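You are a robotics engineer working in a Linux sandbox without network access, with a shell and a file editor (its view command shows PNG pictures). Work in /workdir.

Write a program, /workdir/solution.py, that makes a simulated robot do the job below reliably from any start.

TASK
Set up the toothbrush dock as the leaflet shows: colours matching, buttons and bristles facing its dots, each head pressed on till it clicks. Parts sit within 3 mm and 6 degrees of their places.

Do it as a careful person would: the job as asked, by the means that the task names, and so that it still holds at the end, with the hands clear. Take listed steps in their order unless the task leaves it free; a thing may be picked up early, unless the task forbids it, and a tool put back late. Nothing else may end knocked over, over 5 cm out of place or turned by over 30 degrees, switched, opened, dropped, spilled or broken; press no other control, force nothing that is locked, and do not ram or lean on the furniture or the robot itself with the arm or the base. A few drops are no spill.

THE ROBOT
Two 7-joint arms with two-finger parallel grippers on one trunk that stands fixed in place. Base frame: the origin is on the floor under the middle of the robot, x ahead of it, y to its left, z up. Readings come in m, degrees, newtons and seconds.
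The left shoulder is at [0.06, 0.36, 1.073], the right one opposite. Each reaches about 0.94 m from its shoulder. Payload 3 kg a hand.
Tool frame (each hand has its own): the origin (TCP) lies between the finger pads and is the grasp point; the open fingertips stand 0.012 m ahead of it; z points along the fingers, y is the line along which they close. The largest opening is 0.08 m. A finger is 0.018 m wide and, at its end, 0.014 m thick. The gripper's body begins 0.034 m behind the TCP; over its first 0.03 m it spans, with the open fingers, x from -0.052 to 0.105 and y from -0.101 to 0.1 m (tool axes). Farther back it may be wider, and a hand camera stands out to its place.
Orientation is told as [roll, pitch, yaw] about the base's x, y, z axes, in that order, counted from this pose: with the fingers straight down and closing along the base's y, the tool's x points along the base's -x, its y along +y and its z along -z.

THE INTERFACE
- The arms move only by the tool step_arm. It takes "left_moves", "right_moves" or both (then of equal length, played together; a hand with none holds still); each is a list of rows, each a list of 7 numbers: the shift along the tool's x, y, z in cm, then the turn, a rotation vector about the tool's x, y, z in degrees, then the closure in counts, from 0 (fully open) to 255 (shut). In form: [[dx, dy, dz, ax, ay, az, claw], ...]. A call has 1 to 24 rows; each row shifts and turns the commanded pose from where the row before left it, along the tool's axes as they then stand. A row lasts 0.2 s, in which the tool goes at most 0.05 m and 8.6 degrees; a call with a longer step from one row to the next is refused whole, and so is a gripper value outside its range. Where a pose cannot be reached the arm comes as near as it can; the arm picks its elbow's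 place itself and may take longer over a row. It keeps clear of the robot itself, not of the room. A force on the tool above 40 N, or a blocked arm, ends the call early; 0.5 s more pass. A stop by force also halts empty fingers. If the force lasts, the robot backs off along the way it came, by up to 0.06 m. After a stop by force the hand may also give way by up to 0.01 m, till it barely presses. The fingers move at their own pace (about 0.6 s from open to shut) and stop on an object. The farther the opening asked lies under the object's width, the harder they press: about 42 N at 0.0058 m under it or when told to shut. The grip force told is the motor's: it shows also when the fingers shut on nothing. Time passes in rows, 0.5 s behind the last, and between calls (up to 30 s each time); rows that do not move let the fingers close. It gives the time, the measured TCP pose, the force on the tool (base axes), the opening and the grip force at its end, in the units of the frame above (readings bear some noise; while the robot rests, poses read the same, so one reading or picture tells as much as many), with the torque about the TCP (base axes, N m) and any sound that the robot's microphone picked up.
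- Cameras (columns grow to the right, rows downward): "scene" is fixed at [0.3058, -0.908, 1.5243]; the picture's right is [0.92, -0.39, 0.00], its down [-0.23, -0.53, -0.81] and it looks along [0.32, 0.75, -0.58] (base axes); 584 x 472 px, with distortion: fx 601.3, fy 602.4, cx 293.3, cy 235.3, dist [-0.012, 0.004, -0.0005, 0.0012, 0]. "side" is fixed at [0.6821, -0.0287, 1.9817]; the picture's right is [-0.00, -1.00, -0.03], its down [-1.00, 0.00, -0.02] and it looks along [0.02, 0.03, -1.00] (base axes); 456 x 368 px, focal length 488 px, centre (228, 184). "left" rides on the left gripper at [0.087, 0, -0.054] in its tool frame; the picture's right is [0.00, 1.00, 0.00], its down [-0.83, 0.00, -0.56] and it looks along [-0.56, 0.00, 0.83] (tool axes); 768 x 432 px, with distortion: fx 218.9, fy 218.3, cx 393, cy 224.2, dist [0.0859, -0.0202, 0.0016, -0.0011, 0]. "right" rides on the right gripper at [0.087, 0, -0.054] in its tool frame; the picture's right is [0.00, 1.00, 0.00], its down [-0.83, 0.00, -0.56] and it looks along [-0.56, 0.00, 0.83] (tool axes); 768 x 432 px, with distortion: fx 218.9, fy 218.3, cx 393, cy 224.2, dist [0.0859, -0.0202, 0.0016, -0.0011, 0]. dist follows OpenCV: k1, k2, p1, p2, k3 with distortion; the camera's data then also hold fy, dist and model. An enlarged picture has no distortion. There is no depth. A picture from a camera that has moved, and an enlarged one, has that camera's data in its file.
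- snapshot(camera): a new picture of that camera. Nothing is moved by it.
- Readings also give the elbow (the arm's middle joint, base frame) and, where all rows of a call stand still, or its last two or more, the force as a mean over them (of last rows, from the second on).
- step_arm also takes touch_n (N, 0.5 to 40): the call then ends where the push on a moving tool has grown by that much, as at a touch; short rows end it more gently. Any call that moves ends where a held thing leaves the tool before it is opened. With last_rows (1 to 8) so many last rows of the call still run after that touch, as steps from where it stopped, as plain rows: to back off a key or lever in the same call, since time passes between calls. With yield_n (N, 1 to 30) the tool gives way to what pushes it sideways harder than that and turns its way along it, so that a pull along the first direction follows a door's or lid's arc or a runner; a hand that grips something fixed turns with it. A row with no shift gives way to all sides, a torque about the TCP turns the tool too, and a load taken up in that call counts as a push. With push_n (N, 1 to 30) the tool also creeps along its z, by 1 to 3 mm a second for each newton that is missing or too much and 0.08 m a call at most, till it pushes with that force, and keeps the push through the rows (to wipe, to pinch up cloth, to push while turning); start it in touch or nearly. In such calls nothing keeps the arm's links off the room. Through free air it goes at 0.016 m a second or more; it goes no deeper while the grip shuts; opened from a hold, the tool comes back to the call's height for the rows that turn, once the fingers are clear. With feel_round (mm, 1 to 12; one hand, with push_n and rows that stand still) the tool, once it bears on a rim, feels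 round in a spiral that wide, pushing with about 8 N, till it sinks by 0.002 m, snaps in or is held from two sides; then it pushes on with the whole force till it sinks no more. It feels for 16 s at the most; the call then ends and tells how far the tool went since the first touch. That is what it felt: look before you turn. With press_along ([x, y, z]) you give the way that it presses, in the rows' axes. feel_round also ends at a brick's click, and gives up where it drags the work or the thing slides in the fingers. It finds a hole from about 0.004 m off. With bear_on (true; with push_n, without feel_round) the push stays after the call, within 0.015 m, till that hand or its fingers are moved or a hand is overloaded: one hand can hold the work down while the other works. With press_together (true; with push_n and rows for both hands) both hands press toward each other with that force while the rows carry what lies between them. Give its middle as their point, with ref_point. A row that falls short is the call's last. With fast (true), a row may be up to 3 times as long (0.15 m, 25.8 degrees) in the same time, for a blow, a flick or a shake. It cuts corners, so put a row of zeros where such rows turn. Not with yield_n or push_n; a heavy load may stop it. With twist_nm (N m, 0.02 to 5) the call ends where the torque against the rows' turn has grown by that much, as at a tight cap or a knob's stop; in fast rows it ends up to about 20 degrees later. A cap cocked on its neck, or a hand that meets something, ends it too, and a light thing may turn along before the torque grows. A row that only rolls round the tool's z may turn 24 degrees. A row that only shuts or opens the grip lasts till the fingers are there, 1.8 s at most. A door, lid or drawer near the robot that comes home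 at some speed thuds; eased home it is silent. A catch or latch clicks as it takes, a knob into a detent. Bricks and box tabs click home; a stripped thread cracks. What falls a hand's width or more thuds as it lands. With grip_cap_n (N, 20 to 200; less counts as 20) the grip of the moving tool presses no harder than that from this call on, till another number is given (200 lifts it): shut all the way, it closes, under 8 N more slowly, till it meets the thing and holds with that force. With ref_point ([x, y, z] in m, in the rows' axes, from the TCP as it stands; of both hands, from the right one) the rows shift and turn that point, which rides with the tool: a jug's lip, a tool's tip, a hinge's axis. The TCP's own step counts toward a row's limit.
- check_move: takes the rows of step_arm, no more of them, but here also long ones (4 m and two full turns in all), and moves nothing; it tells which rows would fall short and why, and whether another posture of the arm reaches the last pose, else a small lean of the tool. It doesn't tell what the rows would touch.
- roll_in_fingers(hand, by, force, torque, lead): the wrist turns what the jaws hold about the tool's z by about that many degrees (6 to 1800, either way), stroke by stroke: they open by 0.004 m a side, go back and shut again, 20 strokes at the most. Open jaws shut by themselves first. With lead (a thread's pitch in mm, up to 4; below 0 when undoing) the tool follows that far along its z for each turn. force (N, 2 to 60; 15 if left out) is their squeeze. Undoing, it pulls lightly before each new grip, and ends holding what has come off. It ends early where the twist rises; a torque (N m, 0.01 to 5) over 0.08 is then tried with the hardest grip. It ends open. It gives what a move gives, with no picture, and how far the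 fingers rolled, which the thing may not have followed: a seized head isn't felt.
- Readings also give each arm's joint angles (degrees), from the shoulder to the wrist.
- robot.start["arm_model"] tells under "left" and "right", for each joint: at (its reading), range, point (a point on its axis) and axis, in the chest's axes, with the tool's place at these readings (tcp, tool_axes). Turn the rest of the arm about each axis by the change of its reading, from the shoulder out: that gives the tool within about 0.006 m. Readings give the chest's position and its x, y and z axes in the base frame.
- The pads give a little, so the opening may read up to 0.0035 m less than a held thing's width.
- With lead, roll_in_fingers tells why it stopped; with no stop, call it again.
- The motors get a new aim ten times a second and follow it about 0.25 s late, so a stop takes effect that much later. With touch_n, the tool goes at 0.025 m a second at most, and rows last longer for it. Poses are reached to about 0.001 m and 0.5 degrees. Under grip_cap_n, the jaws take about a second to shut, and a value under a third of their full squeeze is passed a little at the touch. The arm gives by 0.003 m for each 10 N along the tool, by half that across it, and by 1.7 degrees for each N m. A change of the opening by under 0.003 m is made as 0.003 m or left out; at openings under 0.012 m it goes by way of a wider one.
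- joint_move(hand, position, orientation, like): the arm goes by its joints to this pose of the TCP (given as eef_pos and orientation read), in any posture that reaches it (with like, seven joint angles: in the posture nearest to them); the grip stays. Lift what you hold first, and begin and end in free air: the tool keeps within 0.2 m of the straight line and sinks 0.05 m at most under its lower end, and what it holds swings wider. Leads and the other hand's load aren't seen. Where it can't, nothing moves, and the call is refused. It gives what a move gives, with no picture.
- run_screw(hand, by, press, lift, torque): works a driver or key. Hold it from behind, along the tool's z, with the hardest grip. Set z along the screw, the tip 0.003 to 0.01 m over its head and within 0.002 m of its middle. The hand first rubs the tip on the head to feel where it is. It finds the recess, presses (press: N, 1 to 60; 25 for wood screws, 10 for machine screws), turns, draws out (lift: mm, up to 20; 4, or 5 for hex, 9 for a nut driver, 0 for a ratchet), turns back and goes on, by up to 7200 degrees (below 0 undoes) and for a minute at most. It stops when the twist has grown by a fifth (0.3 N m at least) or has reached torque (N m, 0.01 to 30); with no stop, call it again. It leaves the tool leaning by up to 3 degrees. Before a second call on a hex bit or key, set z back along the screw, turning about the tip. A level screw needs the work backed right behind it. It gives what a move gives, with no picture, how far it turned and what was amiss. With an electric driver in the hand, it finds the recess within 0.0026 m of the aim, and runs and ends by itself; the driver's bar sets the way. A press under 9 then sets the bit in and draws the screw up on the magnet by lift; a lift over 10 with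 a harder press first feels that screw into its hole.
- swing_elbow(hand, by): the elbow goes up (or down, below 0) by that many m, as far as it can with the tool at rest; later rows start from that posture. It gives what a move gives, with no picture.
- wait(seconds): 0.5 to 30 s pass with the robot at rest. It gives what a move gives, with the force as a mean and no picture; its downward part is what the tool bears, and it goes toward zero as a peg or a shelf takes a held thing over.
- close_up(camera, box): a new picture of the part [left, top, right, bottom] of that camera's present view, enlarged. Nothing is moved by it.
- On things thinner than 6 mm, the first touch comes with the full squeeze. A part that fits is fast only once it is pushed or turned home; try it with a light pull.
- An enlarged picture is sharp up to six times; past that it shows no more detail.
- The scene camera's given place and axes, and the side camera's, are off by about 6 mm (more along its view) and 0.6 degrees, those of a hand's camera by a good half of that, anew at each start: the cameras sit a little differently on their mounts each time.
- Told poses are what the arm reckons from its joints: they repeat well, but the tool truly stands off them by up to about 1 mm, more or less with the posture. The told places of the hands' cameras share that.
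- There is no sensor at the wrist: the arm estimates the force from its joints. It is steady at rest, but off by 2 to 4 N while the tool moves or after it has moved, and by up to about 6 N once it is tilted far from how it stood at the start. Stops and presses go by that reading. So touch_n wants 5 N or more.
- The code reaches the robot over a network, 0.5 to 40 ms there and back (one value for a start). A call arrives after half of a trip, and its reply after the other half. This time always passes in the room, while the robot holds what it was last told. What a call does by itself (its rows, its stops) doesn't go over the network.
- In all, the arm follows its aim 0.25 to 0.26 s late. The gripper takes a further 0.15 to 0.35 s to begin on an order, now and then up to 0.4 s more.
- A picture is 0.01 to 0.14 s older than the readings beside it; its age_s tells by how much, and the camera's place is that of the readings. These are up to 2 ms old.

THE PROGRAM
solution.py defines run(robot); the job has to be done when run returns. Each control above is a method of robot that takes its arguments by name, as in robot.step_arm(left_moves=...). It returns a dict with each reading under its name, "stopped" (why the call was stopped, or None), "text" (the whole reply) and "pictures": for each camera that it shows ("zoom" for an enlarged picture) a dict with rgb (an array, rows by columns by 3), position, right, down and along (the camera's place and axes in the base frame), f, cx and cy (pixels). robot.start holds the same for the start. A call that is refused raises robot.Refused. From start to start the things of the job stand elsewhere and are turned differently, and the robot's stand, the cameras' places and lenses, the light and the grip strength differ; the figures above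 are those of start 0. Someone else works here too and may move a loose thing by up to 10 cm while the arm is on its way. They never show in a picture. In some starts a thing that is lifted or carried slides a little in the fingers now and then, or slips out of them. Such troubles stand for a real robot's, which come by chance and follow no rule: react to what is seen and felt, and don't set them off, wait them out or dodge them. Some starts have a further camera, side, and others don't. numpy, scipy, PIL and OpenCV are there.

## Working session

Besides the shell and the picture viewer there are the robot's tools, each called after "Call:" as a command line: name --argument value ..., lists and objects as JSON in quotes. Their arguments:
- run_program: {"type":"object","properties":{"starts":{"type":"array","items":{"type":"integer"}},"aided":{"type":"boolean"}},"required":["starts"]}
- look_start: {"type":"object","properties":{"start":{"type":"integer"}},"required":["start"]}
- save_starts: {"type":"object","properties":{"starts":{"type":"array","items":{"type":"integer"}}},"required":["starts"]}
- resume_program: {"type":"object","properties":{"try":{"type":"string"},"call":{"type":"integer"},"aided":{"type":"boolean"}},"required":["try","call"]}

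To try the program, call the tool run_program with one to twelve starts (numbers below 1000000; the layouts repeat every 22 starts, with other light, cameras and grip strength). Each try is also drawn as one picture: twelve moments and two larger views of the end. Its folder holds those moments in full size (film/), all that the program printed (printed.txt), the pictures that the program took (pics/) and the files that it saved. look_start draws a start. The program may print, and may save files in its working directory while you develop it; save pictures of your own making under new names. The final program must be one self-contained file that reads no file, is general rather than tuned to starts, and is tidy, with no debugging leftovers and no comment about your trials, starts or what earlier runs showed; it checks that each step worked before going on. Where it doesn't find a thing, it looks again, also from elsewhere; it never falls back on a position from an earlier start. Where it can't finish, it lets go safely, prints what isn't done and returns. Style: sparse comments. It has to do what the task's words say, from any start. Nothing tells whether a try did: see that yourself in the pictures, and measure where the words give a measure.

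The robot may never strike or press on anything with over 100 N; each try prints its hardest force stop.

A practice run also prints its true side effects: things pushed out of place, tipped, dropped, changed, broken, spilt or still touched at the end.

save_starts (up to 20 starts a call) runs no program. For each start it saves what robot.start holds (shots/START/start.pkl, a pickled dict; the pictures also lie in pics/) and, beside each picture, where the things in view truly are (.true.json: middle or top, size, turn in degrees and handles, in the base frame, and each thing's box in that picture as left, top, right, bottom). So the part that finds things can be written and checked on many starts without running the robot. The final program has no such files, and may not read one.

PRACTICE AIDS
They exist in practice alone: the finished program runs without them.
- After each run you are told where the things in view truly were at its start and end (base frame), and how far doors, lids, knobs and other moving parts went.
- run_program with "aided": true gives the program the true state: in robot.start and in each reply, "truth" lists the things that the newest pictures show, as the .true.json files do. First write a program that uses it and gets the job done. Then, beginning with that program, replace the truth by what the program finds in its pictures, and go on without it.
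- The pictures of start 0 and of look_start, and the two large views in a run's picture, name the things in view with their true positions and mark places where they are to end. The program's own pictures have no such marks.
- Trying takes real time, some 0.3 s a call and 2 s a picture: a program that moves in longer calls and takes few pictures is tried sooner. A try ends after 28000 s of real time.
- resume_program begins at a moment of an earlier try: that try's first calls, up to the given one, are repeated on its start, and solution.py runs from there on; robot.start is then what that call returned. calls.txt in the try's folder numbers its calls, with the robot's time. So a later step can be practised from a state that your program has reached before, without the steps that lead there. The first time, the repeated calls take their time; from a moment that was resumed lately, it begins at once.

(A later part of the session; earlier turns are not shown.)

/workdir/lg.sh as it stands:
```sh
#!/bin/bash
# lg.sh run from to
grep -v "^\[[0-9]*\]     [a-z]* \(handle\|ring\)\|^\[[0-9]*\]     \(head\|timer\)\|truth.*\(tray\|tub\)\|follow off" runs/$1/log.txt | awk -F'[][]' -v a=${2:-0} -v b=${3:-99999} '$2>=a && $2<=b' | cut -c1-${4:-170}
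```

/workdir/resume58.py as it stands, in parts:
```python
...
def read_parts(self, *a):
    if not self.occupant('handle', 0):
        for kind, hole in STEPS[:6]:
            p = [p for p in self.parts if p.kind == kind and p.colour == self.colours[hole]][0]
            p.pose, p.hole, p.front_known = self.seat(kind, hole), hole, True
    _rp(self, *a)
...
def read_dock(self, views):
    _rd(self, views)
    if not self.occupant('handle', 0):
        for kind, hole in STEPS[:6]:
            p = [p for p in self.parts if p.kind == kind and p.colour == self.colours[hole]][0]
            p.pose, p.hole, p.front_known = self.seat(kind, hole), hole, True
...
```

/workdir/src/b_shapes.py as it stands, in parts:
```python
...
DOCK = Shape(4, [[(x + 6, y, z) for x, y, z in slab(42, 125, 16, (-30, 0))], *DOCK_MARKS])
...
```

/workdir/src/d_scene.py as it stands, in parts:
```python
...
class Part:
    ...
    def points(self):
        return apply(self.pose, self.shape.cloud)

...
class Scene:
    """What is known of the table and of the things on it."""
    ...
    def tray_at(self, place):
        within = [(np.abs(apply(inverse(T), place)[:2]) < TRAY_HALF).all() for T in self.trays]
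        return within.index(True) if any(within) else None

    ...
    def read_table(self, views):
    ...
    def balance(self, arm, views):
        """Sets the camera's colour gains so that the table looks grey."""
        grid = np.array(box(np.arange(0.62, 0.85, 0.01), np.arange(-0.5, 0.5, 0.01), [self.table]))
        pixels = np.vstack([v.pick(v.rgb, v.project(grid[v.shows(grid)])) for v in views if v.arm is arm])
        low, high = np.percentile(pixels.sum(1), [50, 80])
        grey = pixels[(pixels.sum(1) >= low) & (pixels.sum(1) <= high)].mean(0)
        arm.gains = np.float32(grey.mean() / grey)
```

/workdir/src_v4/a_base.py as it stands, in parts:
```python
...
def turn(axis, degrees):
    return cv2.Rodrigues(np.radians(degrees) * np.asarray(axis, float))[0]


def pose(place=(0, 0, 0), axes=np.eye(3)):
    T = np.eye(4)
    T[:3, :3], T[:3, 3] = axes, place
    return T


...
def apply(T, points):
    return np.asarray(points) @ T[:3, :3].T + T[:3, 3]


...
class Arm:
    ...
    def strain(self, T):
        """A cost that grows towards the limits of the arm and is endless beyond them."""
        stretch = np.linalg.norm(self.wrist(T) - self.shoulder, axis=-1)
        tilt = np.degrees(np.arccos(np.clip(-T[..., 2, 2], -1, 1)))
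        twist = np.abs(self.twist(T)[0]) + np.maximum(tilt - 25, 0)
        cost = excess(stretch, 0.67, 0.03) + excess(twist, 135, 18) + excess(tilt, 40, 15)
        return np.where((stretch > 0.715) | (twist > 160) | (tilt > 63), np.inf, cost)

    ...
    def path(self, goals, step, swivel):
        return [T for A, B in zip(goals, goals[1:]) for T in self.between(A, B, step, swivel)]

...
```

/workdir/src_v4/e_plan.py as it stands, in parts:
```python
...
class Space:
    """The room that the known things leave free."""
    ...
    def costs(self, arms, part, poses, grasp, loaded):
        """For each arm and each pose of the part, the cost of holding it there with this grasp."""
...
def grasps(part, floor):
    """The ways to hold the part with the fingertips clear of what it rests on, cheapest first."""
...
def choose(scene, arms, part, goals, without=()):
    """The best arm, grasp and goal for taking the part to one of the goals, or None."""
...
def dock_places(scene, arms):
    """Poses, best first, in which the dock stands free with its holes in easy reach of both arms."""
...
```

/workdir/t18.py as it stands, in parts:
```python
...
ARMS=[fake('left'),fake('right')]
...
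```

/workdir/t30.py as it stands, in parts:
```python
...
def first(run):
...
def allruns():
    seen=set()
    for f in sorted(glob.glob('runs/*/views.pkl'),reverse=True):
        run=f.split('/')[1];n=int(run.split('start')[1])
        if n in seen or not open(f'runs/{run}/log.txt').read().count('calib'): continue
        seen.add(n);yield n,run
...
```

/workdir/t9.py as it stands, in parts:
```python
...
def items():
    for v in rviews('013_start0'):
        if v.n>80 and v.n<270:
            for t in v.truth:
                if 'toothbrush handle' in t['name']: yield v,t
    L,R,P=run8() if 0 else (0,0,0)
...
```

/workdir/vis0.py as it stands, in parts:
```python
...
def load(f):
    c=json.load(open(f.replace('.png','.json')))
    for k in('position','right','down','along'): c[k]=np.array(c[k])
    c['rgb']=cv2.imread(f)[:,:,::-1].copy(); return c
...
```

Call:
run_program --starts '[120,121,122,123,124,125,126,128,129,135,139,141]' --aided true

```text
start 120: the program ran to its end; ended at 636 s after 364 calls; force stops 0; side effects: none; picture: runs/030_start120/film.png
truly, at the start (base frame, m): toothbrush dock middle [0.707, 0.033, 0.755], turned 153.0 degrees; blue toothbrush handle middle [0.746, 0.386, 0.82], turned -72.0 degrees; blue marker ring middle [0.595, -0.206, 0.75], turned -112.0 degrees; pink toothbrush handle middle [0.648, 0.288, 0.82], turned -137.0 degrees; pink marker ring middle [0.714, -0.31, 0.75], turned 16.0 degrees; green toothbrush handle middle [0.732, 0.277, 0.82], turned -87.0 degrees; green marker ring middle [0.655, -0.168, 0.75], turned -90.0 degrees; orange toothbrush handle middle [0.662, 0.397, 0.82], turned -47.0 degrees; orange marker ring middle [0.606, -0.247, 0.75], turned 17.0 degrees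; sand timer middle [0.823, 0.32, 0.791], turned -97.0 degrees; brush head middle [0.773, -0.168, 0.792], turned -110.0 degrees; brush head middle [0.773, -0.217, 0.792], turned -75.0 degrees; brush head middle [0.773, -0.265, 0.792], turned -55.0 degrees; brush head middle [0.773, -0.312, 0.792], turned -100.0 degrees; brush head tray middle [0.715, -0.24, 0.753], turned -90.0 degrees; clothes airer middle [0.5, 1.05, 0.649], turned -90.0 degrees
truly, at the end (base frame, m): toothbrush dock middle [0.63, 0.061, 0.755], turned 90.0 degrees; blue toothbrush handle middle [0.624, -0.036, 0.822], turned 90.0 degrees; blue marker ring middle [0.624, -0.036, 0.87], turned -61.0 degrees; pink toothbrush handle middle [0.623, 0.012, 0.822], turned 89.0 degrees; pink marker ring middle [0.623, 0.012, 0.87], turned 66.0 degrees; green toothbrush handle middle [0.623, 0.061, 0.822], turned 89.0 degrees; green marker ring middle [0.623, 0.061, 0.87], turned -47.0 degrees; orange toothbrush handle middle [0.623, 0.108, 0.822], turned 90.0 degrees; orange marker ring middle [0.623, 0.108, 0.87], turned 67.0 degrees; sand timer middle [0.623, 0.156, 0.793], turned -124.0 degrees; brush head middle [0.625, 0.108, 0.918], turned 91.0 degrees; brush head middle [0.625, 0.061, 0.917], turned 91.0 degrees; brush head middle [0.625, 0.012, 0.918], turned 90.0 degrees; brush head middle [0.626, -0.036, 0.917], turned 91.0 degrees; handle tray middle [0.739, 0.331, 0.753], turned -97.0 degrees; brush head tray middle [0.715, -0.24, 0.753], turned -90.0 degrees
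The dock is set up.
calls 364 pics 70 real 782 cpu 50 elbows (0.387, 5) (-0.408, 35)

start 121: the program ran to its end; ended at 658 s after 377 calls; force stops 0; side effects: none; picture: runs/030_start121/film.png
truly, at the start (base frame, m): toothbrush dock middle [0.702, -0.111, 0.755], turned -38.0 degrees; blue toothbrush handle middle [0.737, 0.245, 0.82], turned -62.0 degrees; blue marker ring middle [0.696, -0.47, 0.75], turned 138.0 degrees; pink toothbrush handle middle [0.659, 0.13, 0.82], turned -127.0 degrees; pink marker ring middle [0.676, -0.532, 0.744], turned -111.0 degrees; green toothbrush handle middle [0.744, 0.135, 0.82], turned -77.0 degrees; green marker ring middle [0.654, -0.305, 0.75], turned -92.0 degrees; orange toothbrush handle middle [0.653, 0.24, 0.82], turned -37.0 degrees; orange marker ring middle [0.689, -0.414, 0.75], turned 109.0 degrees; sand timer middle [0.826, 0.196, 0.791], turned -87.0 degrees; brush head middle [0.772, -0.308, 0.792], turned -112.0 degrees; brush head middle [0.77, -0.357, 0.792], turned -77.0 degrees; brush head middle [0.769, -0.406, 0.792], turned -57.0 degrees; brush head middle [0.767, -0.452, 0.792], turned -102.0 degrees; clothes airer middle [0.5, 0.9, 0.649], turned -90.0 degrees; brush head tray middle [0.711, -0.379, 0.753], turned -92.0 degrees
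truly, at the end (base frame, m): toothbrush dock middle [0.67, -0.083, 0.755], turned 60.0 degrees; blue toothbrush handle middle [0.617, -0.164, 0.822], turned 60.0 degrees; blue marker ring middle [0.617, -0.164, 0.87], turned 168.0 degrees; pink toothbrush handle middle [0.64, -0.122, 0.822], turned 59.0 degrees; pink marker ring middle [0.641, -0.122, 0.87], turned -102.0 degrees; green toothbrush handle middle [0.664, -0.08, 0.822], turned 60.0 degrees; green marker ring middle [0.664, -0.08, 0.87], turned -71.0 degrees; orange toothbrush handle middle [0.688, -0.038, 0.822], turned 60.0 degrees; orange marker ring middle [0.688, -0.038, 0.87], turned 139.0 degrees; sand timer middle [0.712, 0.004, 0.793], turned -136.0 degrees; brush head middle [0.689, -0.039, 0.917], turned 62.0 degrees; brush head middle [0.665, -0.081, 0.917], turned 62.0 degrees; brush head middle [0.642, -0.123, 0.918], turned 62.0 degrees; brush head middle [0.619, -0.165, 0.917], turned 62.0 degrees; brush head tray middle [0.711, -0.379, 0.753], turned -92.0 degrees
The dock is set up.
calls 377 pics 71 real 772 cpu 47 elbows (0.383, 5) (-0.376, 32)

start 122: the program ran to its end; ended at 881 s after 454 calls; force stops 0; side effects: none; picture: runs/030_start122/film.png
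truly, at the start (base frame, m): toothbrush dock middle [0.742, 0.008, 0.755], turned -115.0 degrees; blue toothbrush handle middle [0.752, 0.395, 0.82], turned -60.0 degrees; blue marker ring middle [0.706, -0.286, 0.75], turned -169.0 degrees; pink toothbrush handle middle [0.677, 0.278, 0.82], turned -125.0 degrees; pink marker ring middle [0.766, -0.32, 0.75], turned 84.0 degrees; green toothbrush handle middle [0.761, 0.285, 0.82], turned -75.0 degrees; green marker ring middle [0.702, -0.221, 0.75], turned -89.0 degrees; orange toothbrush handle middle [0.667, 0.388, 0.82], turned -35.0 degrees; orange marker ring middle [0.652, -0.354, 0.75], turned 66.0 degrees; sand timer middle [0.842, 0.347, 0.791], turned -85.0 degrees; brush head middle [0.82, -0.218, 0.792], turned -109.0 degrees; brush head middle [0.821, -0.267, 0.792], turned -74.0 degrees; brush head middle [0.822, -0.316, 0.792], turned -54.0 degrees; brush head middle [0.823, -0.362, 0.792], turned -99.0 degrees; handle tray middle [0.757, 0.34, 0.753], turned -85.0 degrees
truly, at the end (base frame, m): toothbrush dock middle [0.831, -0.016, 0.755], turned -114.0 degrees; blue toothbrush handle middle [0.875, 0.069, 0.822], turned -114.0 degrees; blue marker ring middle [0.875, 0.069, 0.87], turned -133.0 degrees; pink toothbrush handle middle [0.855, 0.025, 0.822], turned -114.0 degrees; pink marker ring middle [0.855, 0.026, 0.87], turned 122.0 degrees; green toothbrush handle middle [0.836, -0.018, 0.822], turned -114.0 degrees; green marker ring middle [0.835, -0.018, 0.87], turned -70.0 degrees; orange toothbrush handle middle [0.817, -0.062, 0.822], turned -114.0 degrees; orange marker ring middle [0.817, -0.062, 0.87], turned 93.0 degrees; sand timer middle [0.797, -0.106, 0.793], turned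 -88.0 degrees; brush head middle [0.815, -0.061, 0.917], turned -114.0 degrees; brush head middle [0.834, -0.018, 0.917], turned -114.0 degrees; brush head middle [0.854, 0.026, 0.917], turned -115.0 degrees; brush head middle [0.873, 0.07, 0.918], turned -115.0 degrees
Trouble: the dock is not where it was.
The dock is set up.
calls 454 pics 87 real 1046 cpu 155 elbows (0.394, 90) (-0.39, 32)

start 123: the program ran to its end; ended at 717 s after 399 calls; force stops 0; side effects: none; picture: runs/030_start123/film.png
truly, at the start (base frame, m): toothbrush dock middle [0.759, -0.123, 0.755], turned -167.0 degrees; blue toothbrush handle middle [0.739, 0.237, 0.82], turned -48.0 degrees; blue marker ring middle [0.653, -0.376, 0.75], turned 1.0 degrees; pink toothbrush handle middle [0.69, 0.107, 0.82], turned -113.0 degrees; pink marker ring middle [0.65, -0.472, 0.75], turned 167.0 degrees; green toothbrush handle middle [0.772, 0.132, 0.82], turned -63.0 degrees; green marker ring middle [0.705, -0.318, 0.75], turned -90.0 degrees; orange toothbrush handle middle [0.658, 0.212, 0.82], turned -23.0 degrees; orange marker ring middle [0.706, -0.531, 0.744], turned -158.0 degrees; sand timer middle [0.837, 0.209, 0.791], turned -73.0 degrees; brush head middle [0.823, -0.318, 0.792], turned -110.0 degrees; brush head middle [0.823, -0.367, 0.792], turned -75.0 degrees; brush head middle [0.823, -0.415, 0.792], turned -55.0 degrees; brush head middle [0.823, -0.462, 0.792], turned -100.0 degrees; handle tray middle [0.755, 0.184, 0.753], turned -73.0 degrees
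truly, at the end (base frame, m): toothbrush dock middle [0.689, -0.093, 0.755], turned 60.0 degrees; blue toothbrush handle middle [0.636, -0.173, 0.822], turned 60.0 degrees; blue marker ring middle [0.635, -0.173, 0.87], turned 21.0 degrees; pink toothbrush handle middle [0.66, -0.132, 0.822], turned 60.0 degrees; pink marker ring middle [0.659, -0.131, 0.87], turned -163.0 degrees; green toothbrush handle middle [0.683, -0.09, 0.822], turned 59.0 degrees; green marker ring middle [0.683, -0.09, 0.87], turned -66.0 degrees; orange toothbrush handle middle [0.708, -0.048, 0.822], turned 59.0 degrees; orange marker ring middle [0.708, -0.049, 0.87], turned -89.0 degrees; sand timer middle [0.732, -0.008, 0.793], turned -124.0 degrees; brush head middle [0.709, -0.049, 0.918], turned 60.0 degrees; brush head middle [0.685, -0.091, 0.917], turned 60.0 degrees; brush head middle [0.661, -0.132, 0.917], turned 61.0 degrees; brush head middle [0.638, -0.174, 0.918], turned 61.0 degrees
Trouble: the orange ring is not where it was.
The dock is set up.
calls 399 pics 79 real 815 cpu 66 elbows (0.363, 162) (-0.411, 30)

start 124: the program ran to its end; ended at 649 s after 365 calls; force stops 0; side effects: none; picture: runs/030_start124/film.png
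truly, at the start (base frame, m): toothbrush dock middle [0.722, -0.098, 0.755], turned -46.0 degrees; blue toothbrush handle middle [0.75, 0.272, 0.82], turned -63.0 degrees; blue marker ring middle [0.655, -0.383, 0.75], turned 175.0 degrees; pink toothbrush handle middle [0.669, 0.16, 0.82], turned -128.0 degrees; pink marker ring middle [0.754, -0.529, 0.744], turned 74.0 degrees; green toothbrush handle middle [0.753, 0.162, 0.82], turned -78.0 degrees; green marker ring middle [0.687, -0.296, 0.75], turned -96.0 degrees; orange toothbrush handle middle [0.665, 0.27, 0.82], turned -38.0 degrees; orange marker ring middle [0.647, -0.448, 0.75], turned 146.0 degrees; sand timer middle [0.837, 0.22, 0.791], turned -88.0 degrees; brush head middle [0.805, -0.307, 0.792], turned -116.0 degrees; brush head middle [0.8, -0.356, 0.792], turned -81.0 degrees; brush head middle [0.795, -0.404, 0.792], turned -61.0 degrees; brush head middle [0.79, -0.45, 0.792], turned -106.0 degrees; handle tray middle [0.752, 0.217, 0.753], turned -88.0 degrees
truly, at the end (base frame, m): toothbrush dock middle [0.7, -0.053, 0.755], turned 60.0 degrees; blue toothbrush handle middle [0.646, -0.134, 0.822], turned 60.0 degrees; blue marker ring middle [0.646, -0.134, 0.87], turned -156.0 degrees; pink toothbrush handle middle [0.67, -0.092, 0.822], turned 59.0 degrees; pink marker ring middle [0.67, -0.092, 0.87], turned 144.0 degrees; green toothbrush handle middle [0.694, -0.051, 0.822], turned 59.0 degrees; green marker ring middle [0.694, -0.05, 0.87], turned -75.0 degrees; orange toothbrush handle middle [0.718, -0.009, 0.822], turned 60.0 degrees; orange marker ring middle [0.719, -0.01, 0.87], turned -174.0 degrees; sand timer middle [0.742, 0.033, 0.793], turned -138.0 degrees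; brush head middle [0.72, -0.01, 0.917], turned 60.0 degrees; brush head middle [0.696, -0.051, 0.917], turned 60.0 degrees; brush head middle [0.672, -0.093, 0.917], turned 61.0 degrees; brush head middle [0.648, -0.135, 0.918], turned 61.0 degrees; brush head tray middle [0.739, -0.373, 0.753], turned -96.0 degrees
The dock is set up.
calls 365 pics 70 real 775 cpu 46 elbows (0.355, 6) (-0.408, 31)

start 125: the program ran to its end; ended at 675 s after 388 calls; force stops 0; side effects: none; picture: runs/030_start125/film.png
truly, at the start (base frame, m): toothbrush dock middle [0.749, 0.029, 0.755], turned 138.0 degrees; blue toothbrush handle middle [0.758, 0.36, 0.82], turned -60.0 degrees; blue marker ring middle [0.743, -0.419, 0.744], turned -135.0 degrees; pink toothbrush handle middle [0.683, 0.243, 0.82], turned -125.0 degrees; pink marker ring middle [0.663, -0.434, 0.744], turned -80.0 degrees; green toothbrush handle middle [0.768, 0.25, 0.82], turned -75.0 degrees; green marker ring middle [0.705, -0.218, 0.75], turned -90.0 degrees; orange toothbrush handle middle [0.673, 0.352, 0.82], turned -35.0 degrees; orange marker ring middle [0.645, -0.331, 0.75], turned 107.0 degrees; sand timer middle [0.847, 0.312, 0.791], turned -85.0 degrees; brush head middle [0.823, -0.218, 0.792], turned -110.0 degrees; brush head middle [0.823, -0.267, 0.792], turned -75.0 degrees; brush head middle [0.823, -0.315, 0.792], turned -55.0 degrees; brush head middle [0.823, -0.362, 0.792], turned -100.0 degrees; brush head tray middle [0.765, -0.29, 0.753], turned -90.0 degrees; handle tray middle [0.763, 0.305, 0.753], turned -85.0 degrees
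truly, at the end (base frame, m): toothbrush dock middle [0.671, 0.009, 0.755], turned 90.0 degrees; blue toothbrush handle middle [0.664, -0.087, 0.822], turned 91.0 degrees; blue marker ring middle [0.664, -0.087, 0.87], turned -108.0 degrees; pink toothbrush handle middle [0.664, -0.039, 0.822], turned 89.0 degrees; pink marker ring middle [0.664, -0.039, 0.87], turned -50.0 degrees; green toothbrush handle middle [0.665, 0.01, 0.822], turned 89.0 degrees; green marker ring middle [0.664, 0.01, 0.87], turned -100.0 degrees; orange toothbrush handle middle [0.664, 0.058, 0.822], turned 90.0 degrees; orange marker ring middle [0.664, 0.058, 0.87], turned 138.0 degrees; sand timer middle [0.665, 0.105, 0.793], turned -115.0 degrees; brush head middle [0.666, 0.058, 0.917], turned 90.0 degrees; brush head middle [0.667, 0.01, 0.917], turned 91.0 degrees; brush head middle [0.666, -0.039, 0.919], turned 90.0 degrees; brush head middle [0.666, -0.087, 0.917], turned 90.0 degrees
Trouble: the blue ring was not gripped.
The dock is set up.
calls 388 pics 77 real 795 cpu 56 elbows (0.359, 4) (-0.41, 214)

start 126: the program ran to its end; ended at 650 s after 381 calls; force stops 0; side effects: none; picture: runs/030_start126/film.png
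truly, at the start (base frame, m): toothbrush dock middle [0.784, -0.007, 0.755], turned -18.0 degrees; blue toothbrush handle middle [0.775, 0.324, 0.82], turned -76.0 degrees; blue marker ring middle [0.668, -0.321, 0.75], turned 55.0 degrees; pink toothbrush handle middle [0.671, 0.232, 0.82], turned -141.0 degrees; pink marker ring middle [0.751, -0.31, 0.75], turned -43.0 degrees; green toothbrush handle middle [0.754, 0.216, 0.82], turned -91.0 degrees; green marker ring middle [0.704, -0.219, 0.75], turned -87.0 degrees; orange toothbrush handle middle [0.692, 0.34, 0.82], turned -51.0 degrees; orange marker ring middle [0.776, -0.256, 0.75], turned 91.0 degrees; sand timer middle [0.848, 0.253, 0.791], turned -101.0 degrees; brush head middle [0.822, -0.211, 0.792], turned -107.0 degrees; brush head middle [0.825, -0.26, 0.792], turned -72.0 degrees; brush head middle [0.828, -0.309, 0.792], turned -52.0 degrees; brush head middle [0.83, -0.355, 0.792], turned -97.0 degrees; handle tray middle [0.765, 0.27, 0.753], turned -101.0 degrees; brush head tray middle [0.768, -0.287, 0.753], turned -87.0 degrees
truly, at the end (base frame, m): toothbrush dock middle [0.67, -0.001, 0.755], turned 90.0 degrees; blue toothbrush handle middle [0.663, -0.097, 0.822], turned 91.0 degrees; blue marker ring middle [0.663, -0.098, 0.87], turned 75.0 degrees; pink toothbrush handle middle [0.663, -0.049, 0.822], turned 90.0 degrees; pink marker ring middle [0.663, -0.049, 0.87], turned 1.0 degrees; green toothbrush handle middle [0.663, -0.001, 0.822], turned 89.0 degrees; green marker ring middle [0.664, -0.001, 0.87], turned -67.0 degrees; orange toothbrush handle middle [0.663, 0.047, 0.822], turned 90.0 degrees; orange marker ring middle [0.663, 0.047, 0.87], turned 82.0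 degrees; sand timer middle [0.664, 0.095, 0.793], turned -131.0 degrees; brush head middle [0.665, 0.047, 0.918], turned 91.0 degrees; brush head middle [0.665, -0.001, 0.917], turned 91.0 degrees; brush head middle [0.665, -0.049, 0.917], turned 91.0 degrees; brush head middle [0.665, -0.097, 0.917], turned 91.0 degrees
The dock is set up.
calls 381 pics 71 real 762 cpu 48 elbows (0.36, 6) (-0.436, 35)

start 128: the program ran to its end; ended at 709 s after 392 calls; force stops 0; side effects: none; picture: runs/030_start128/film.png
truly, at the start (base frame, m): toothbrush dock middle [0.682, -0.063, 0.755], turned -173.0 degrees; blue toothbrush handle middle [0.745, 0.35, 0.82], turned -61.0 degrees; blue marker ring middle [0.727, -0.319, 0.75], turned -125.0 degrees; pink toothbrush handle middle [0.668, 0.235, 0.82], turned -126.0 degrees; pink marker ring middle [0.662, -0.364, 0.75], turned 138.0 degrees; green toothbrush handle middle [0.753, 0.241, 0.82], turned -76.0 degrees; green marker ring middle [0.664, -0.269, 0.75], turned -92.0 degrees; orange toothbrush handle middle [0.661, 0.345, 0.82], turned -36.0 degrees; orange marker ring middle [0.609, -0.339, 0.75], turned 77.0 degrees; sand timer middle [0.834, 0.301, 0.791], turned -86.0 degrees; brush head middle [0.783, -0.272, 0.792], turned -112.0 degrees; brush head middle [0.781, -0.321, 0.792], turned -77.0 degrees; brush head middle [0.78, -0.369, 0.792], turned -57.0 degrees; brush head middle [0.778, -0.416, 0.792], turned -102.0 degrees; handle tray middle [0.749, 0.296, 0.753], turned -86.0 degrees
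truly, at the end (base frame, m): toothbrush dock middle [0.64, 0.0, 0.755], turned 90.0 degrees; blue toothbrush handle middle [0.634, -0.097, 0.822], turned 91.0 degrees; blue marker ring middle [0.634, -0.096, 0.87], turned -136.0 degrees; pink toothbrush handle middle [0.635, -0.048, 0.822], turned 89.0 degrees; pink marker ring middle [0.635, -0.048, 0.87], turned 166.0 degrees; green toothbrush handle middle [0.634, -0.001, 0.822], turned 90.0 degrees; green marker ring middle [0.634, -0.001, 0.87], turned -71.0 degrees; orange toothbrush handle middle [0.633, 0.047, 0.822], turned 91.0 degrees; orange marker ring middle [0.633, 0.047, 0.87], turned 92.0 degrees; sand timer middle [0.634, 0.096, 0.793], turned -117.0 degrees; brush head middle [0.635, 0.047, 0.917], turned 90.0 degrees; brush head middle [0.635, -0.001, 0.917], turned 90.0 degrees; brush head middle [0.637, -0.048, 0.918], turned 90.0 degrees; brush head middle [0.636, -0.097, 0.918], turned 90.0 degrees; brush head tray middle [0.722, -0.343, 0.753], turned -92.0 degrees
Trouble: the orange ring is not where it was.
The dock is set up.
calls 392 pics 77 real 838 cpu 69 elbows (0.373, 158) (-0.392, 158)

start 129: the program ran to its end; ended at 657 s after 388 calls; force stops 0; side effects: none; picture: runs/030_start129/film.png
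truly, at the start (base frame, m): toothbrush dock middle [0.741, 0.035, 0.755], turned -14.0 degrees; blue toothbrush handle middle [0.754, 0.39, 0.82], turned -60.0 degrees; blue marker ring middle [0.747, -0.393, 0.75], turned 57.0 degrees; pink toothbrush handle middle [0.679, 0.273, 0.82], turned -125.0 degrees; pink marker ring middle [0.853, -0.371, 0.75], turned -158.0 degrees; green toothbrush handle middle [0.764, 0.281, 0.82], turned -75.0 degrees; green marker ring middle [0.692, -0.224, 0.75], turned -88.0 degrees; orange toothbrush handle middle [0.669, 0.383, 0.82], turned -35.0 degrees; orange marker ring middle [0.732, -0.336, 0.75], turned 18.0 degrees; sand timer middle [0.844, 0.343, 0.791], turned -85.0 degrees; brush head middle [0.81, -0.219, 0.792], turned -108.0 degrees; brush head middle [0.812, -0.268, 0.792], turned -73.0 degrees; brush head middle [0.814, -0.316, 0.792], turned -53.0 degrees; brush head middle [0.815, -0.363, 0.792], turned -98.0 degrees; brush head tray middle [0.754, -0.294, 0.753], turned -88.0 degrees; handle tray middle [0.759, 0.335, 0.753], turned -85.0 degrees
truly, at the end (base frame, m): toothbrush dock middle [0.681, 0.02, 0.755], turned 90.0 degrees; blue toothbrush handle middle [0.674, -0.076, 0.822], turned 90.0 degrees; blue marker ring middle [0.674, -0.075, 0.87], turned 86.0 degrees; pink toothbrush handle middle [0.674, -0.029, 0.822], turned 89.0 degrees; pink marker ring middle [0.674, -0.028, 0.87], turned -128.0 degrees; green toothbrush handle middle [0.674, 0.02, 0.822], turned 89.0 degrees; green marker ring middle [0.673, 0.02, 0.87], turned -68.0 degrees; orange toothbrush handle middle [0.674, 0.068, 0.822], turned 89.0 degrees; orange marker ring middle [0.673, 0.068, 0.87], turned 47.0 degrees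; sand timer middle [0.674, 0.116, 0.793], turned -116.0 degrees; brush head middle [0.676, 0.068, 0.918], turned 89.0 degrees; brush head middle [0.676, -0.028, 0.918], turned 90.0 degrees; brush head middle [0.676, -0.076, 0.918], turned 90.0 degrees; brush head middle [0.676, 0.02, 0.917], turned 89.0 degrees
The dock is set up.
calls 388 pics 73 real 804 cpu 51 elbows (0.375, 371) (-0.387, 31)

start 135: the program ran to its end; ended at 655 s after 370 calls; force stops 0; side effects: none; picture: runs/030_start135/film.png
truly, at the start (base frame, m): toothbrush dock middle [0.683, 0.009, 0.755], turned -134.0 degrees; blue toothbrush handle middle [0.703, 0.39, 0.82], turned -50.0 degrees; blue marker ring middle [0.698, -0.3, 0.75], turned 118.0 degrees; pink toothbrush handle middle [0.649, 0.262, 0.82], turned -115.0 degrees; pink marker ring middle [0.704, -0.365, 0.75], turned 11.0 degrees; green toothbrush handle middle [0.731, 0.284, 0.82], turned -65.0 degrees; green marker ring middle [0.64, -0.208, 0.75], turned -91.0 degrees; orange toothbrush handle middle [0.621, 0.369, 0.82], turned -25.0 degrees; orange marker ring middle [0.647, -0.433, 0.744], turned -93.0 degrees; sand timer middle [0.8, 0.359, 0.791], turned -75.0 degrees; brush head middle [0.758, -0.21, 0.792], turned -111.0 degrees; brush head middle [0.757, -0.259, 0.792], turned -76.0 degrees; brush head middle [0.757, -0.308, 0.792], turned -56.0 degrees; brush head middle [0.755, -0.354, 0.792], turned -101.0 degrees; brush head tray middle [0.699, -0.281, 0.753], turned -91.0 degrees; handle tray middle [0.717, 0.337, 0.753], turned -75.0 degrees
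truly, at the end (base frame, m): toothbrush dock middle [0.628, 0.03, 0.755], turned 91.0 degrees; blue toothbrush handle middle [0.623, -0.066, 0.822], turned 91.0 degrees; blue marker ring middle [0.624, -0.066, 0.87], turned 146.0 degrees; pink toothbrush handle middle [0.622, -0.018, 0.822], turned 90.0 degrees; pink marker ring middle [0.622, -0.018, 0.87], turned 21.0 degrees; green toothbrush handle middle [0.622, 0.03, 0.822], turned 90.0 degrees; green marker ring middle [0.622, 0.029, 0.87], turned -70.0 degrees; orange toothbrush handle middle [0.621, 0.079, 0.822], turned 89.0 degrees; orange marker ring middle [0.621, 0.078, 0.87], turned -47.0 degrees; sand timer middle [0.621, 0.127, 0.793], turned -105.0 degrees; brush head middle [0.623, 0.079, 0.918], turned 91.0 degrees; brush head middle [0.623, 0.03, 0.918], turned 90.0 degrees; brush head middle [0.624, -0.018, 0.918], turned 90.0 degrees; brush head middle [0.625, -0.066, 0.917], turned 91.0 degrees; brush head tray middle [0.699, -0.281, 0.753], turned -91.0 degrees; handle tray middle [0.718, 0.337, 0.753], turned -75.0 degrees
The dock is set up.
calls 370 pics 71 real 804 cpu 64 elbows (0.39, 356) (-0.391, 35)

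start 139: the program ran to its end; ended at 638 s after 369 calls; force stops 0; side effects: none; picture: runs/030_start139/film.png
truly, at the start (base frame, m): toothbrush dock middle [0.676, 0.007, 0.755], turned -27.0 degrees; blue toothbrush handle middle [0.744, 0.298, 0.82], turned -67.0 degrees; blue marker ring middle [0.724, -0.471, 0.744], turned 86.0 degrees; pink toothbrush handle middle [0.656, 0.191, 0.82], turned -132.0 degrees; pink marker ring middle [0.713, -0.358, 0.75], turned 12.0 degrees; green toothbrush handle middle [0.741, 0.188, 0.82], turned -82.0 degrees; green marker ring middle [0.655, -0.268, 0.75], turned -90.0 degrees; orange toothbrush handle middle [0.659, 0.301, 0.82], turned -42.0 degrees; orange marker ring middle [0.621, -0.322, 0.75], turned 178.0 degrees; sand timer middle [0.828, 0.24, 0.791], turned -92.0 degrees; brush head middle [0.773, -0.268, 0.792], turned -110.0 degrees; brush head middle [0.773, -0.317, 0.792], turned -75.0 degrees; brush head middle [0.773, -0.365, 0.792], turned -55.0 degrees; brush head middle [0.773, -0.412, 0.792], turned -100.0 degrees; brush head tray middle [0.715, -0.34, 0.753], turned -90.0 degrees; clothes airer middle [0.5, 0.95, 0.649], turned -90.0 degrees
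truly, at the end (base frame, m): toothbrush dock middle [0.631, -0.04, 0.755], turned 90.0 degrees; blue toothbrush handle middle [0.624, -0.136, 0.822], turned 91.0 degrees; blue marker ring middle [0.625, -0.135, 0.87], turned 117.0 degrees; pink toothbrush handle middle [0.624, -0.088, 0.822], turned 90.0 degrees; pink marker ring middle [0.624, -0.087, 0.87], turned 41.0 degrees; green toothbrush handle middle [0.625, -0.04, 0.822], turned 88.0 degrees; green marker ring middle [0.625, -0.039, 0.87], turned -70.0 degrees; orange toothbrush handle middle [0.624, 0.009, 0.822], turned 89.0 degrees; orange marker ring middle [0.625, 0.009, 0.87], turned -156.0 degrees; sand timer middle [0.623, 0.056, 0.793], turned -121.0 degrees; brush head middle [0.626, 0.009, 0.917], turned 92.0 degrees; brush head middle [0.627, -0.039, 0.917], turned 92.0 degrees; brush head middle [0.626, -0.088, 0.917], turned 92.0 degrees; brush head middle [0.626, -0.136, 0.919], turned 92.0 degrees; brush head tray middle [0.715, -0.34, 0.753], turned -90.0 degrees
The dock is set up.
calls 369 pics 71 real 769 cpu 50 elbows (0.381, 5) (-0.414, 34)

start 141: the program ran to its end; ended at 660 s after 374 calls; force stops 0; side effects: none; picture: runs/030_start141/film.png
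truly, at the start (base frame, m): toothbrush dock middle [0.733, -0.098, 0.755], turned 12.0 degrees; blue toothbrush handle middle [0.75, 0.214, 0.82], turned -86.0 degrees; blue marker ring middle [0.616, -0.465, 0.75], turned 120.0 degrees; pink toothbrush handle middle [0.631, 0.142, 0.82], turned -151.0 degrees; pink marker ring middle [0.678, -0.475, 0.75], turned -47.0 degrees; green toothbrush handle middle [0.71, 0.111, 0.82], turned -101.0 degrees; green marker ring middle [0.601, -0.308, 0.75], turned -90.0 degrees; orange toothbrush handle middle [0.67, 0.244, 0.82], turned -61.0 degrees; orange marker ring middle [0.642, -0.386, 0.75], turned -43.0 degrees; sand timer middle [0.809, 0.132, 0.791], turned -111.0 degrees; brush head middle [0.72, -0.308, 0.792], turned -110.0 degrees; brush head middle [0.719, -0.358, 0.792], turned -75.0 degrees; brush head middle [0.719, -0.406, 0.792], turned -55.0 degrees; brush head middle [0.719, -0.453, 0.792], turned -100.0 degrees; handle tray middle [0.73, 0.162, 0.753], turned -111.0 degrees
truly, at the end (base frame, m): toothbrush dock middle [0.61, -0.09, 0.755], turned 90.0 degrees; blue toothbrush handle middle [0.603, -0.186, 0.822], turned 88.0 degrees; blue marker ring middle [0.602, -0.187, 0.87], turned 139.0 degrees; pink toothbrush handle middle [0.603, -0.139, 0.822], turned 89.0 degrees; pink marker ring middle [0.603, -0.139, 0.87], turned -17.0 degrees; green toothbrush handle middle [0.604, -0.091, 0.822], turned 89.0 degrees; green marker ring middle [0.604, -0.091, 0.87], turned -70.0 degrees; orange toothbrush handle middle [0.604, -0.042, 0.822], turned 89.0 degrees; orange marker ring middle [0.605, -0.043, 0.87], turned -2.0 degrees; sand timer middle [0.604, 0.005, 0.793], turned -131.0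 degrees; brush head middle [0.606, -0.042, 0.917], turned 89.0 degrees; brush head middle [0.606, -0.091, 0.918], turned 89.0 degrees; brush head middle [0.605, -0.139, 0.917], turned 90.0 degrees; brush head middle [0.605, -0.186, 0.917], turned 90.0 degrees; brush head tray middle [0.661, -0.381, 0.753], turned -90.0 degrees
The dock is set up.
calls 374 pics 70 real 781 cpu 49 elbows (0.358, 6) (-0.396, 32)
```

```bash
cd /workdir && ./lg.sh 030_start122 36 460 150 | grep "choose\|TROUBLE\|INSTALL\|SURVEY\|REPLY.*stopped" | grep -v "REPLY.*touch_n': 6" | head -70; n=$(grep -m1 TROUBLE runs/030_start125/log.txt | sed 's/\[\([0-9]*\).*/\1/'); ./lg.sh 030_start125 $((n-10)) $((n+25)) 170
```

```text
[42] SURVEY table 0.7404 front 0.564 dock [747.7, 5.2, 770.4] h154.7 t0.0 fixtures 2 [[1.45, -2.52, 5.53, -0.06, 0.27, 0.55], [4.41, 0.13, 6.56, 0.04,
[42]   choose dock right cost 1.3 open 34 tilt 0 in-part 180 take h-25 put h180  0.0s
[48] TROUBLE the dock is not where it was
[68] SURVEY table 0.7404 front 0.564 dock [835.7, -18.7, 770.4] h156.3 t0.0 fixtures 2 [[1.45, -2.52, 5.53, -0.06, 0.27, 0.55], [4.41, 0.13, 6.56, 0.0
[68]   choose dock None  0.0s
[68]   choose dock None  0.0s
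[68] INSTALL handle 0 clock None
[68]   choose blue handle left cost 5.3 open 34 tilt 25 in-part -170 take h41 put h-14  0.6s
[73]   choose blue handle left cost 4.9 open 34 tilt 25 in-part -170 take h39 put h-14  0.9s
[89] INSTALL handle 1 clock None
[89]   choose pink handle left cost 6.2 open 34 tilt 25 in-part -170 take h-26 put h-14  0.5s
[93]   choose pink handle left cost 5.9 open 34 tilt 25 in-part -170 take h-25 put h-14  0.5s
[108] INSTALL handle 2 clock None
[108]   choose green handle left cost 6.5 open 34 tilt 25 in-part -170 take h25 put h-14  0.5s
[112]   choose green handle left cost 6.2 open 34 tilt 25 in-part -170 take h25 put h-14  0.5s
[127] INSTALL handle 3 clock None
[127]   choose orange handle left cost 7.2 open 34 tilt 25 in-part -170 take h65 put h-14  0.6s
[131]   choose orange handle left cost 6.7 open 34 tilt 25 in-part -170 take h65 put h-14  0.4s
[148] INSTALL ring 3 clock None
[148]   choose orange ring right cost 2.8 open 31 tilt 12 in-part 180 take h-0 put h26  0.8s
[153]   choose orange ring right cost 2.5 open 31 tilt 12 in-part 180 take h-0 put h26  0.7s
[168] INSTALL ring 2 clock None
[168]   choose green ring right cost 6.8 open 31 tilt 24 in-part 180 take h0 put h36  3.4s
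[171]   choose green ring right cost 6.5 open 31 tilt 24 in-part 180 take h20 put h36  4.0s
[186] INSTALL ring 1 clock None
[186]   choose pink ring None  2.5s
[186]   choose pink ring None ['head'] 2.3s
[186]   choose pink ring None ['blue ring'] 2.4s
[186]   choose pink ring None ['head'] 2.3s
[186]   choose pink ring None ['head'] 2.4s
[186]   choose pink ring None ['head', 'blue ring'] 2.4s
[186]   choose pink ring None ['head', 'head'] 2.1s
[186]   choose pink ring None ['head', 'head'] 3.2s
[186]   choose pink ring None ['blue ring', 'head'] 2.2s
[186]   choose pink ring None ['blue ring', 'head'] 2.0s
[186]   choose pink ring None ['head', 'head'] 2.2s
[186]   choose pink ring right cost 5.0 open 31 tilt 24 in-part 180 take h10 put h40  2.1s
[189]   choose pink ring right cost 4.7 open 31 tilt 24 in-part -180 take h10 put h40  2.1s
[201]   choose pink ring left cost 7.5 open 31 tilt 24 in-part 180 take h-30 put h-24  2.6s
[207]   choose pink ring left cost 7.0 open 31 tilt 24 in-part 180 take h-30 put h-24  2.5s
[222] INSTALL ring 0 clock None
[222]   choose blue ring None  2.4s
[222]   choose blue ring None ['head'] 2.1s
[222]   choose blue ring None ['head'] 1.9s
[222]   choose blue ring None ['head'] 1.9s
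[222]   choose blue ring None ['head'] 1.9s
[222]   choose blue ring None ['head', 'head'] 1.6s
[222]   choose blue ring None ['head', 'head'] 1.6s
[222]   choose blue ring None ['head', 'head'] 1.6s
[222]   choose blue ring None ['head', 'head'] 1.6s
[222]   choose blue ring None ['head', 'head'] 1.6s
[222]   choose blue ring None ['head', 'head'] 1.6s
[222]   choose blue ring right cost 2.5 open 31 tilt 0 in-part 180 take h-60 put h-40  1.0s
[227]   choose blue ring right cost 1.7 open 31 tilt 0 in-part 180 take h-60 put h-40  0.4s
[239]   choose blue ring left cost 7.5 open 31 tilt 24 in-part 180 take h-40 put h-24  2.2s
[245]   choose blue ring left cost 6.9 open 31 tilt 24 in-part 180 take h-40 put h-24  2.1s
[260] INSTALL head 3 clock None
[260]   choose head right cost 1.9 open 25 tilt 25 in-part -180 take h-25 put h-24  0.0s
[266]   choose head right cost 1.4 open 25 tilt 25 in-part -180 take h-18 put h-24  0.0s
[292] INSTALL head 2 clock None
[292]   choose head right cost 7.4 open 25 tilt 25 in-part 180 take h18 put h-24  0.0s
[296]   choose head right cost 6.3 open 25 tilt 25 in-part -180 take h16 put h-24  0.1s
[322] INSTALL head 1 clock None
[322]   choose head None  0.0s
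[322]   choose head None  0.0s
[322]   choose head None ['head'] 0.0s
[322]   choose head None ['timer'] 0.0s
[322]   choose head None ['head', 'timer'] 0.0s
[322]   choose head right cost 0.8 open 25 tilt 0 in-part 180 take h43 put h60  0.4s
[325]   choose head right cost 0.4 open 25 tilt 0 in-part 180 take h37 put h60  0.4s
[200]       truth pink marker ring [0.664, -0.039, 0.87] h -140.0 tilt 0 foot 0.866
[200]   seat 0.82/1.00 moved [-0.3  0.1  0. ] foot off  
[200]   VERIFY pink ring 0.89/1.00 0.33/0.61 [-0.1  0.1  0. ] yaw 0.0 tilt 0.0 1
[200] INSTALL ring 0 clock None
[200]   choose blue ring right cost 3.8 open 31 tilt 0 in-part 180 take h-80 put h-50  1.0s
[203]   grip 31 -> 30.4
[204]   locate blue ring 0.87/0.56 [743.1, -419.0, 739.8] h-180.0 t0.0 moved [0.8 0.1 0. ] 0.0 True
[204]   choose blue ring right cost 3.5 open 31 tilt 0 in-part 180 take h-80 put h-50  2.0s
[206]   lower [0.2 0.2 0.6] 0.4 F [-0.4  1.5  2.2]
[207]   lower [-0.1 -0.1 -0.1] 0.4 F [0.1 1.3 1.7]
[208]   grip 0 -> 0.0
[209]   grip 31 -> 31.2
[209] TROUBLE the blue ring was not gripped
[213]   grip 80 -> 80.0
[215]       truth blue marker ring [0.683, -0.459, 0.744] h 131.0 tilt 0 foot 0.74
[222]   grip 80 -> 79.6
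[229] SURVEY table 0.7398 front 0.564 dock [663.6, 10.5, 769.8] h0.0 t0.0 fixtures 2 [[1.28, -1.28, -1.31, -0.42, 0.2, 0.21], [1.36, -1.43, 3.54, -0.19, 0.21, -0.2]]
[229] INSTALL ring 0 clock None
[229]   choose blue ring right cost 1.3 open 31 tilt 0 in-part 180 take h10 put h40  0.1s
[231]   grip 31 -> 30.8
[232]   locate blue ring 1.00/0.97 [683.0, -459.4, 739.9] h-180.0 t0.1 moved [1.7 0.2 0.1] 0.1 True
[232]   choose blue ring right cost 1.0 open 31 tilt 0 in-part 180 take h10 put h40  0.1s
[234]   lower [ 0.3  0.4 -0.4] 0.5 F [-0.9  1.9  2.3]
```

View /workdir/runs/030_start122/film.png

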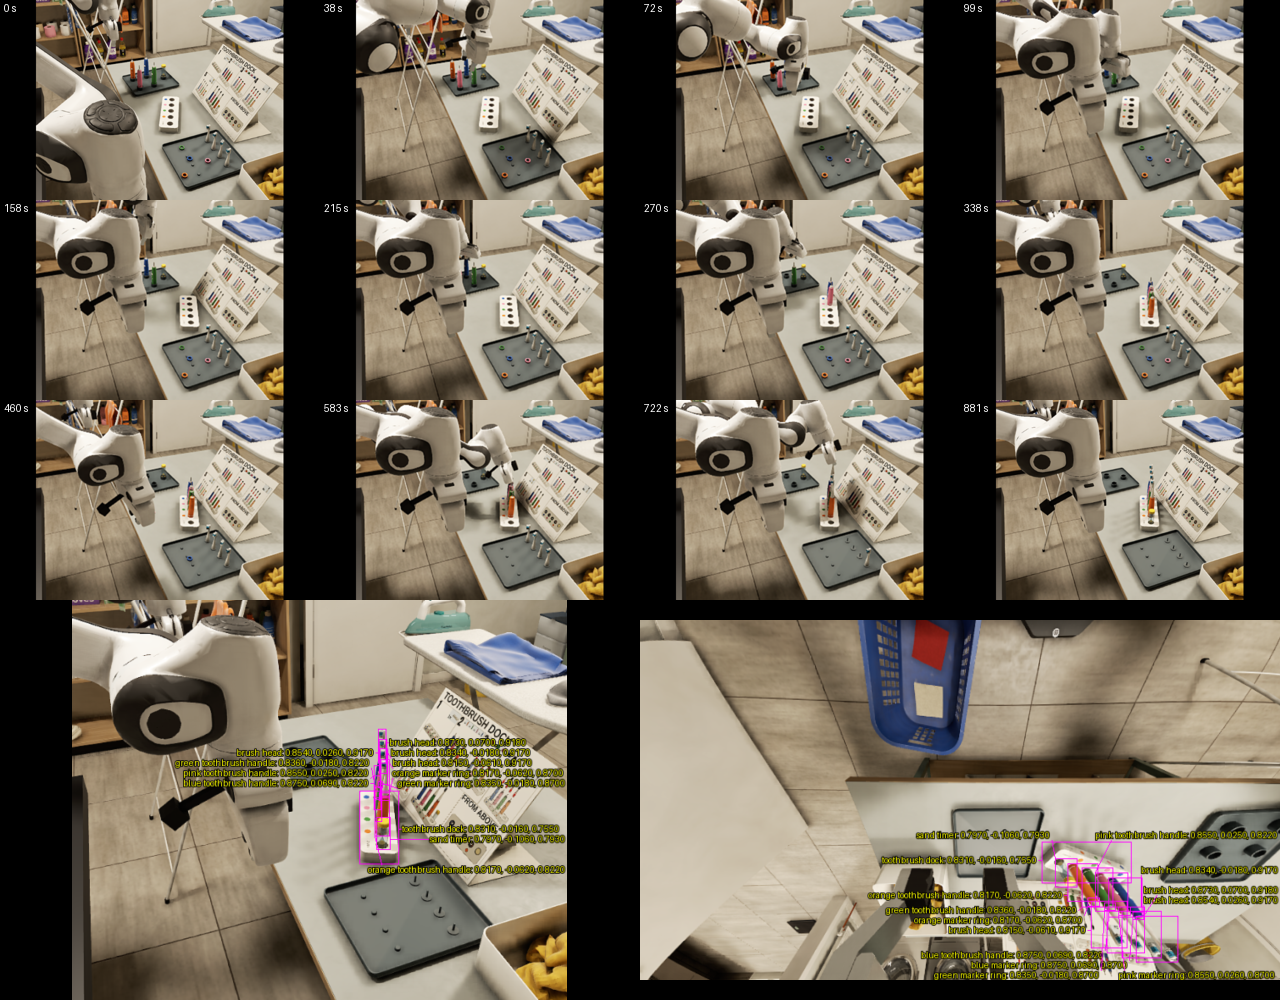

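```bash
cd /workdir && grep -l "dock is not where\|dock was not gripped" runs/*/printed.txt; ls runs/*/log.txt | wc -l; cat > t33.py <<'E'
from t30 import *
from t18 import ARMS
def layout_scenes():
    R={}
    for n,run in allruns(): R.setdefault(n%22,run)
    for n in sorted(R):
        f=f'/tmp/L{n}.pkl'
        if not os.path.exists(f):
            V,K=first(R[n]);sc=Scene()
            for v in V: v.arm=[w.arm for w in V if w.arm.name==v.arm.name][0]
            for a in {v.arm for v in V}: sc.balance(a,V)
            sc.read_dock(V);sc.read_table(V);sc.read_parts(V,.45)
            names={id(v):k for k,v in globals().items() if isinstance(v,Shape)}
            pickle.dump(dict(front=sc.front,dock=sc.dock.pose,colours=sc.colours,trays=sc.trays,fit=[(names[id(s)],i,T) for s,i,T in sc.fittings],fix=[(names[id(s)],T) for s,T in sc.fixtures],parts=[p.pose for p in sc.parts]),open(f,'wb'))
        e=pickle.load(open(f,'rb'));sc=Scene();sc.front=e['front'];sc.dock.pose=e['dock'];sc.colours=e['colours'];sc.trays=e['trays']
        sc.fittings=[(globals()[k],i,T) for k,i,T in e['fit']];sc.fixtures=[(globals()[k],T) for k,T in e['fix']]
        for p,T in zip(sc.parts,e['parts']): p.pose=T;p.front_known=True
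        yield n,sc
def moved_docks(sc,rng,k):
    D=sc.dock.pose.copy();sp=Space(sc,[sc.dock]);tree=cKDTree(sp.points[(sp.points[:,2]<.775)&(sp.points[:,0]<sc.fixtures[0][1][0,3]-.002)][:,:2]);out=[]
    for _ in range(3000):
        a=rng.uniform(0,6.283);T=pose(rng.uniform(.05,.1)*np.array([np.cos(a),np.sin(a),0]))@D@pose(axes=turn(Z,rng.normal()*20));pts=apply(T,DOCK.cloud)
        if pts[:,0].min()>sc.front and pts[:,0].max()<sc.front+.36 and tree.query(pts[:,:2])[0].min()>.005 and sc.tray_at(T[:3,3]) is None: out.append(T)
        if len(out)==k: break
    return out
if __name__=='__main__':
  rng=np.random.default_rng(0)
  for n,sc in layout_scenes():
    res=''
    for T in [sc.dock.pose]+moved_docks(sc,rng,20):
        sc.dock.pose=T
        if not res: goals=dock_places(sc,ARMS)
        c=choose(sc,ARMS,sc.dock,goals)
        if c: res+='.'
        else:
            G=grasps(sc.dock,sc.table);S=Space(sc,[sc.dock])
            reach=any(np.isfinite(a.strain(T@g.hand)) for g in G for a in ARMS)
            take=any(np.isfinite(S.costs(ARMS,sc.dock,[T],g,False)).any() for g in G)
            res+='p' if take else 'c' if reach else 'r'
    print(n,round(sc.front,3),round(sc.fixtures[0][1][0,3]-sc.front,3),res,flush=True)
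E
python3 t33.py
```

```text
runs/013_start0/printed.txt
runs/019_start16/printed.txt
runs/019_start17/printed.txt
runs/020_start27/printed.txt
runs/020_start32/printed.txt
runs/030_start122/printed.txt
94
0 0.564 0.373 ...............r.....
1 0.514 0.367 .....................
2 0.562 0.357 .....................
3 0.512 0.367 .....................
4 0.564 0.353 .....................
5 0.564 0.354 .....................
6 0.514 0.384 .....................
7 0.514 0.371 .....................
8 0.514 0.353 .....................
9 0.514 0.384 .....................
10 0.514 0.376 .....................
11 0.514 0.372 .....................
12 0.564 0.339 .........r...........
13 0.564 0.357 .....................
14 0.564 0.33 .....................
15 0.564 0.345 ..........rr.........
16 0.564 0.361 .....................
17 0.562 0.371 .....................
18 0.514 0.381 .....................
19 0.564 0.342 .....................
```

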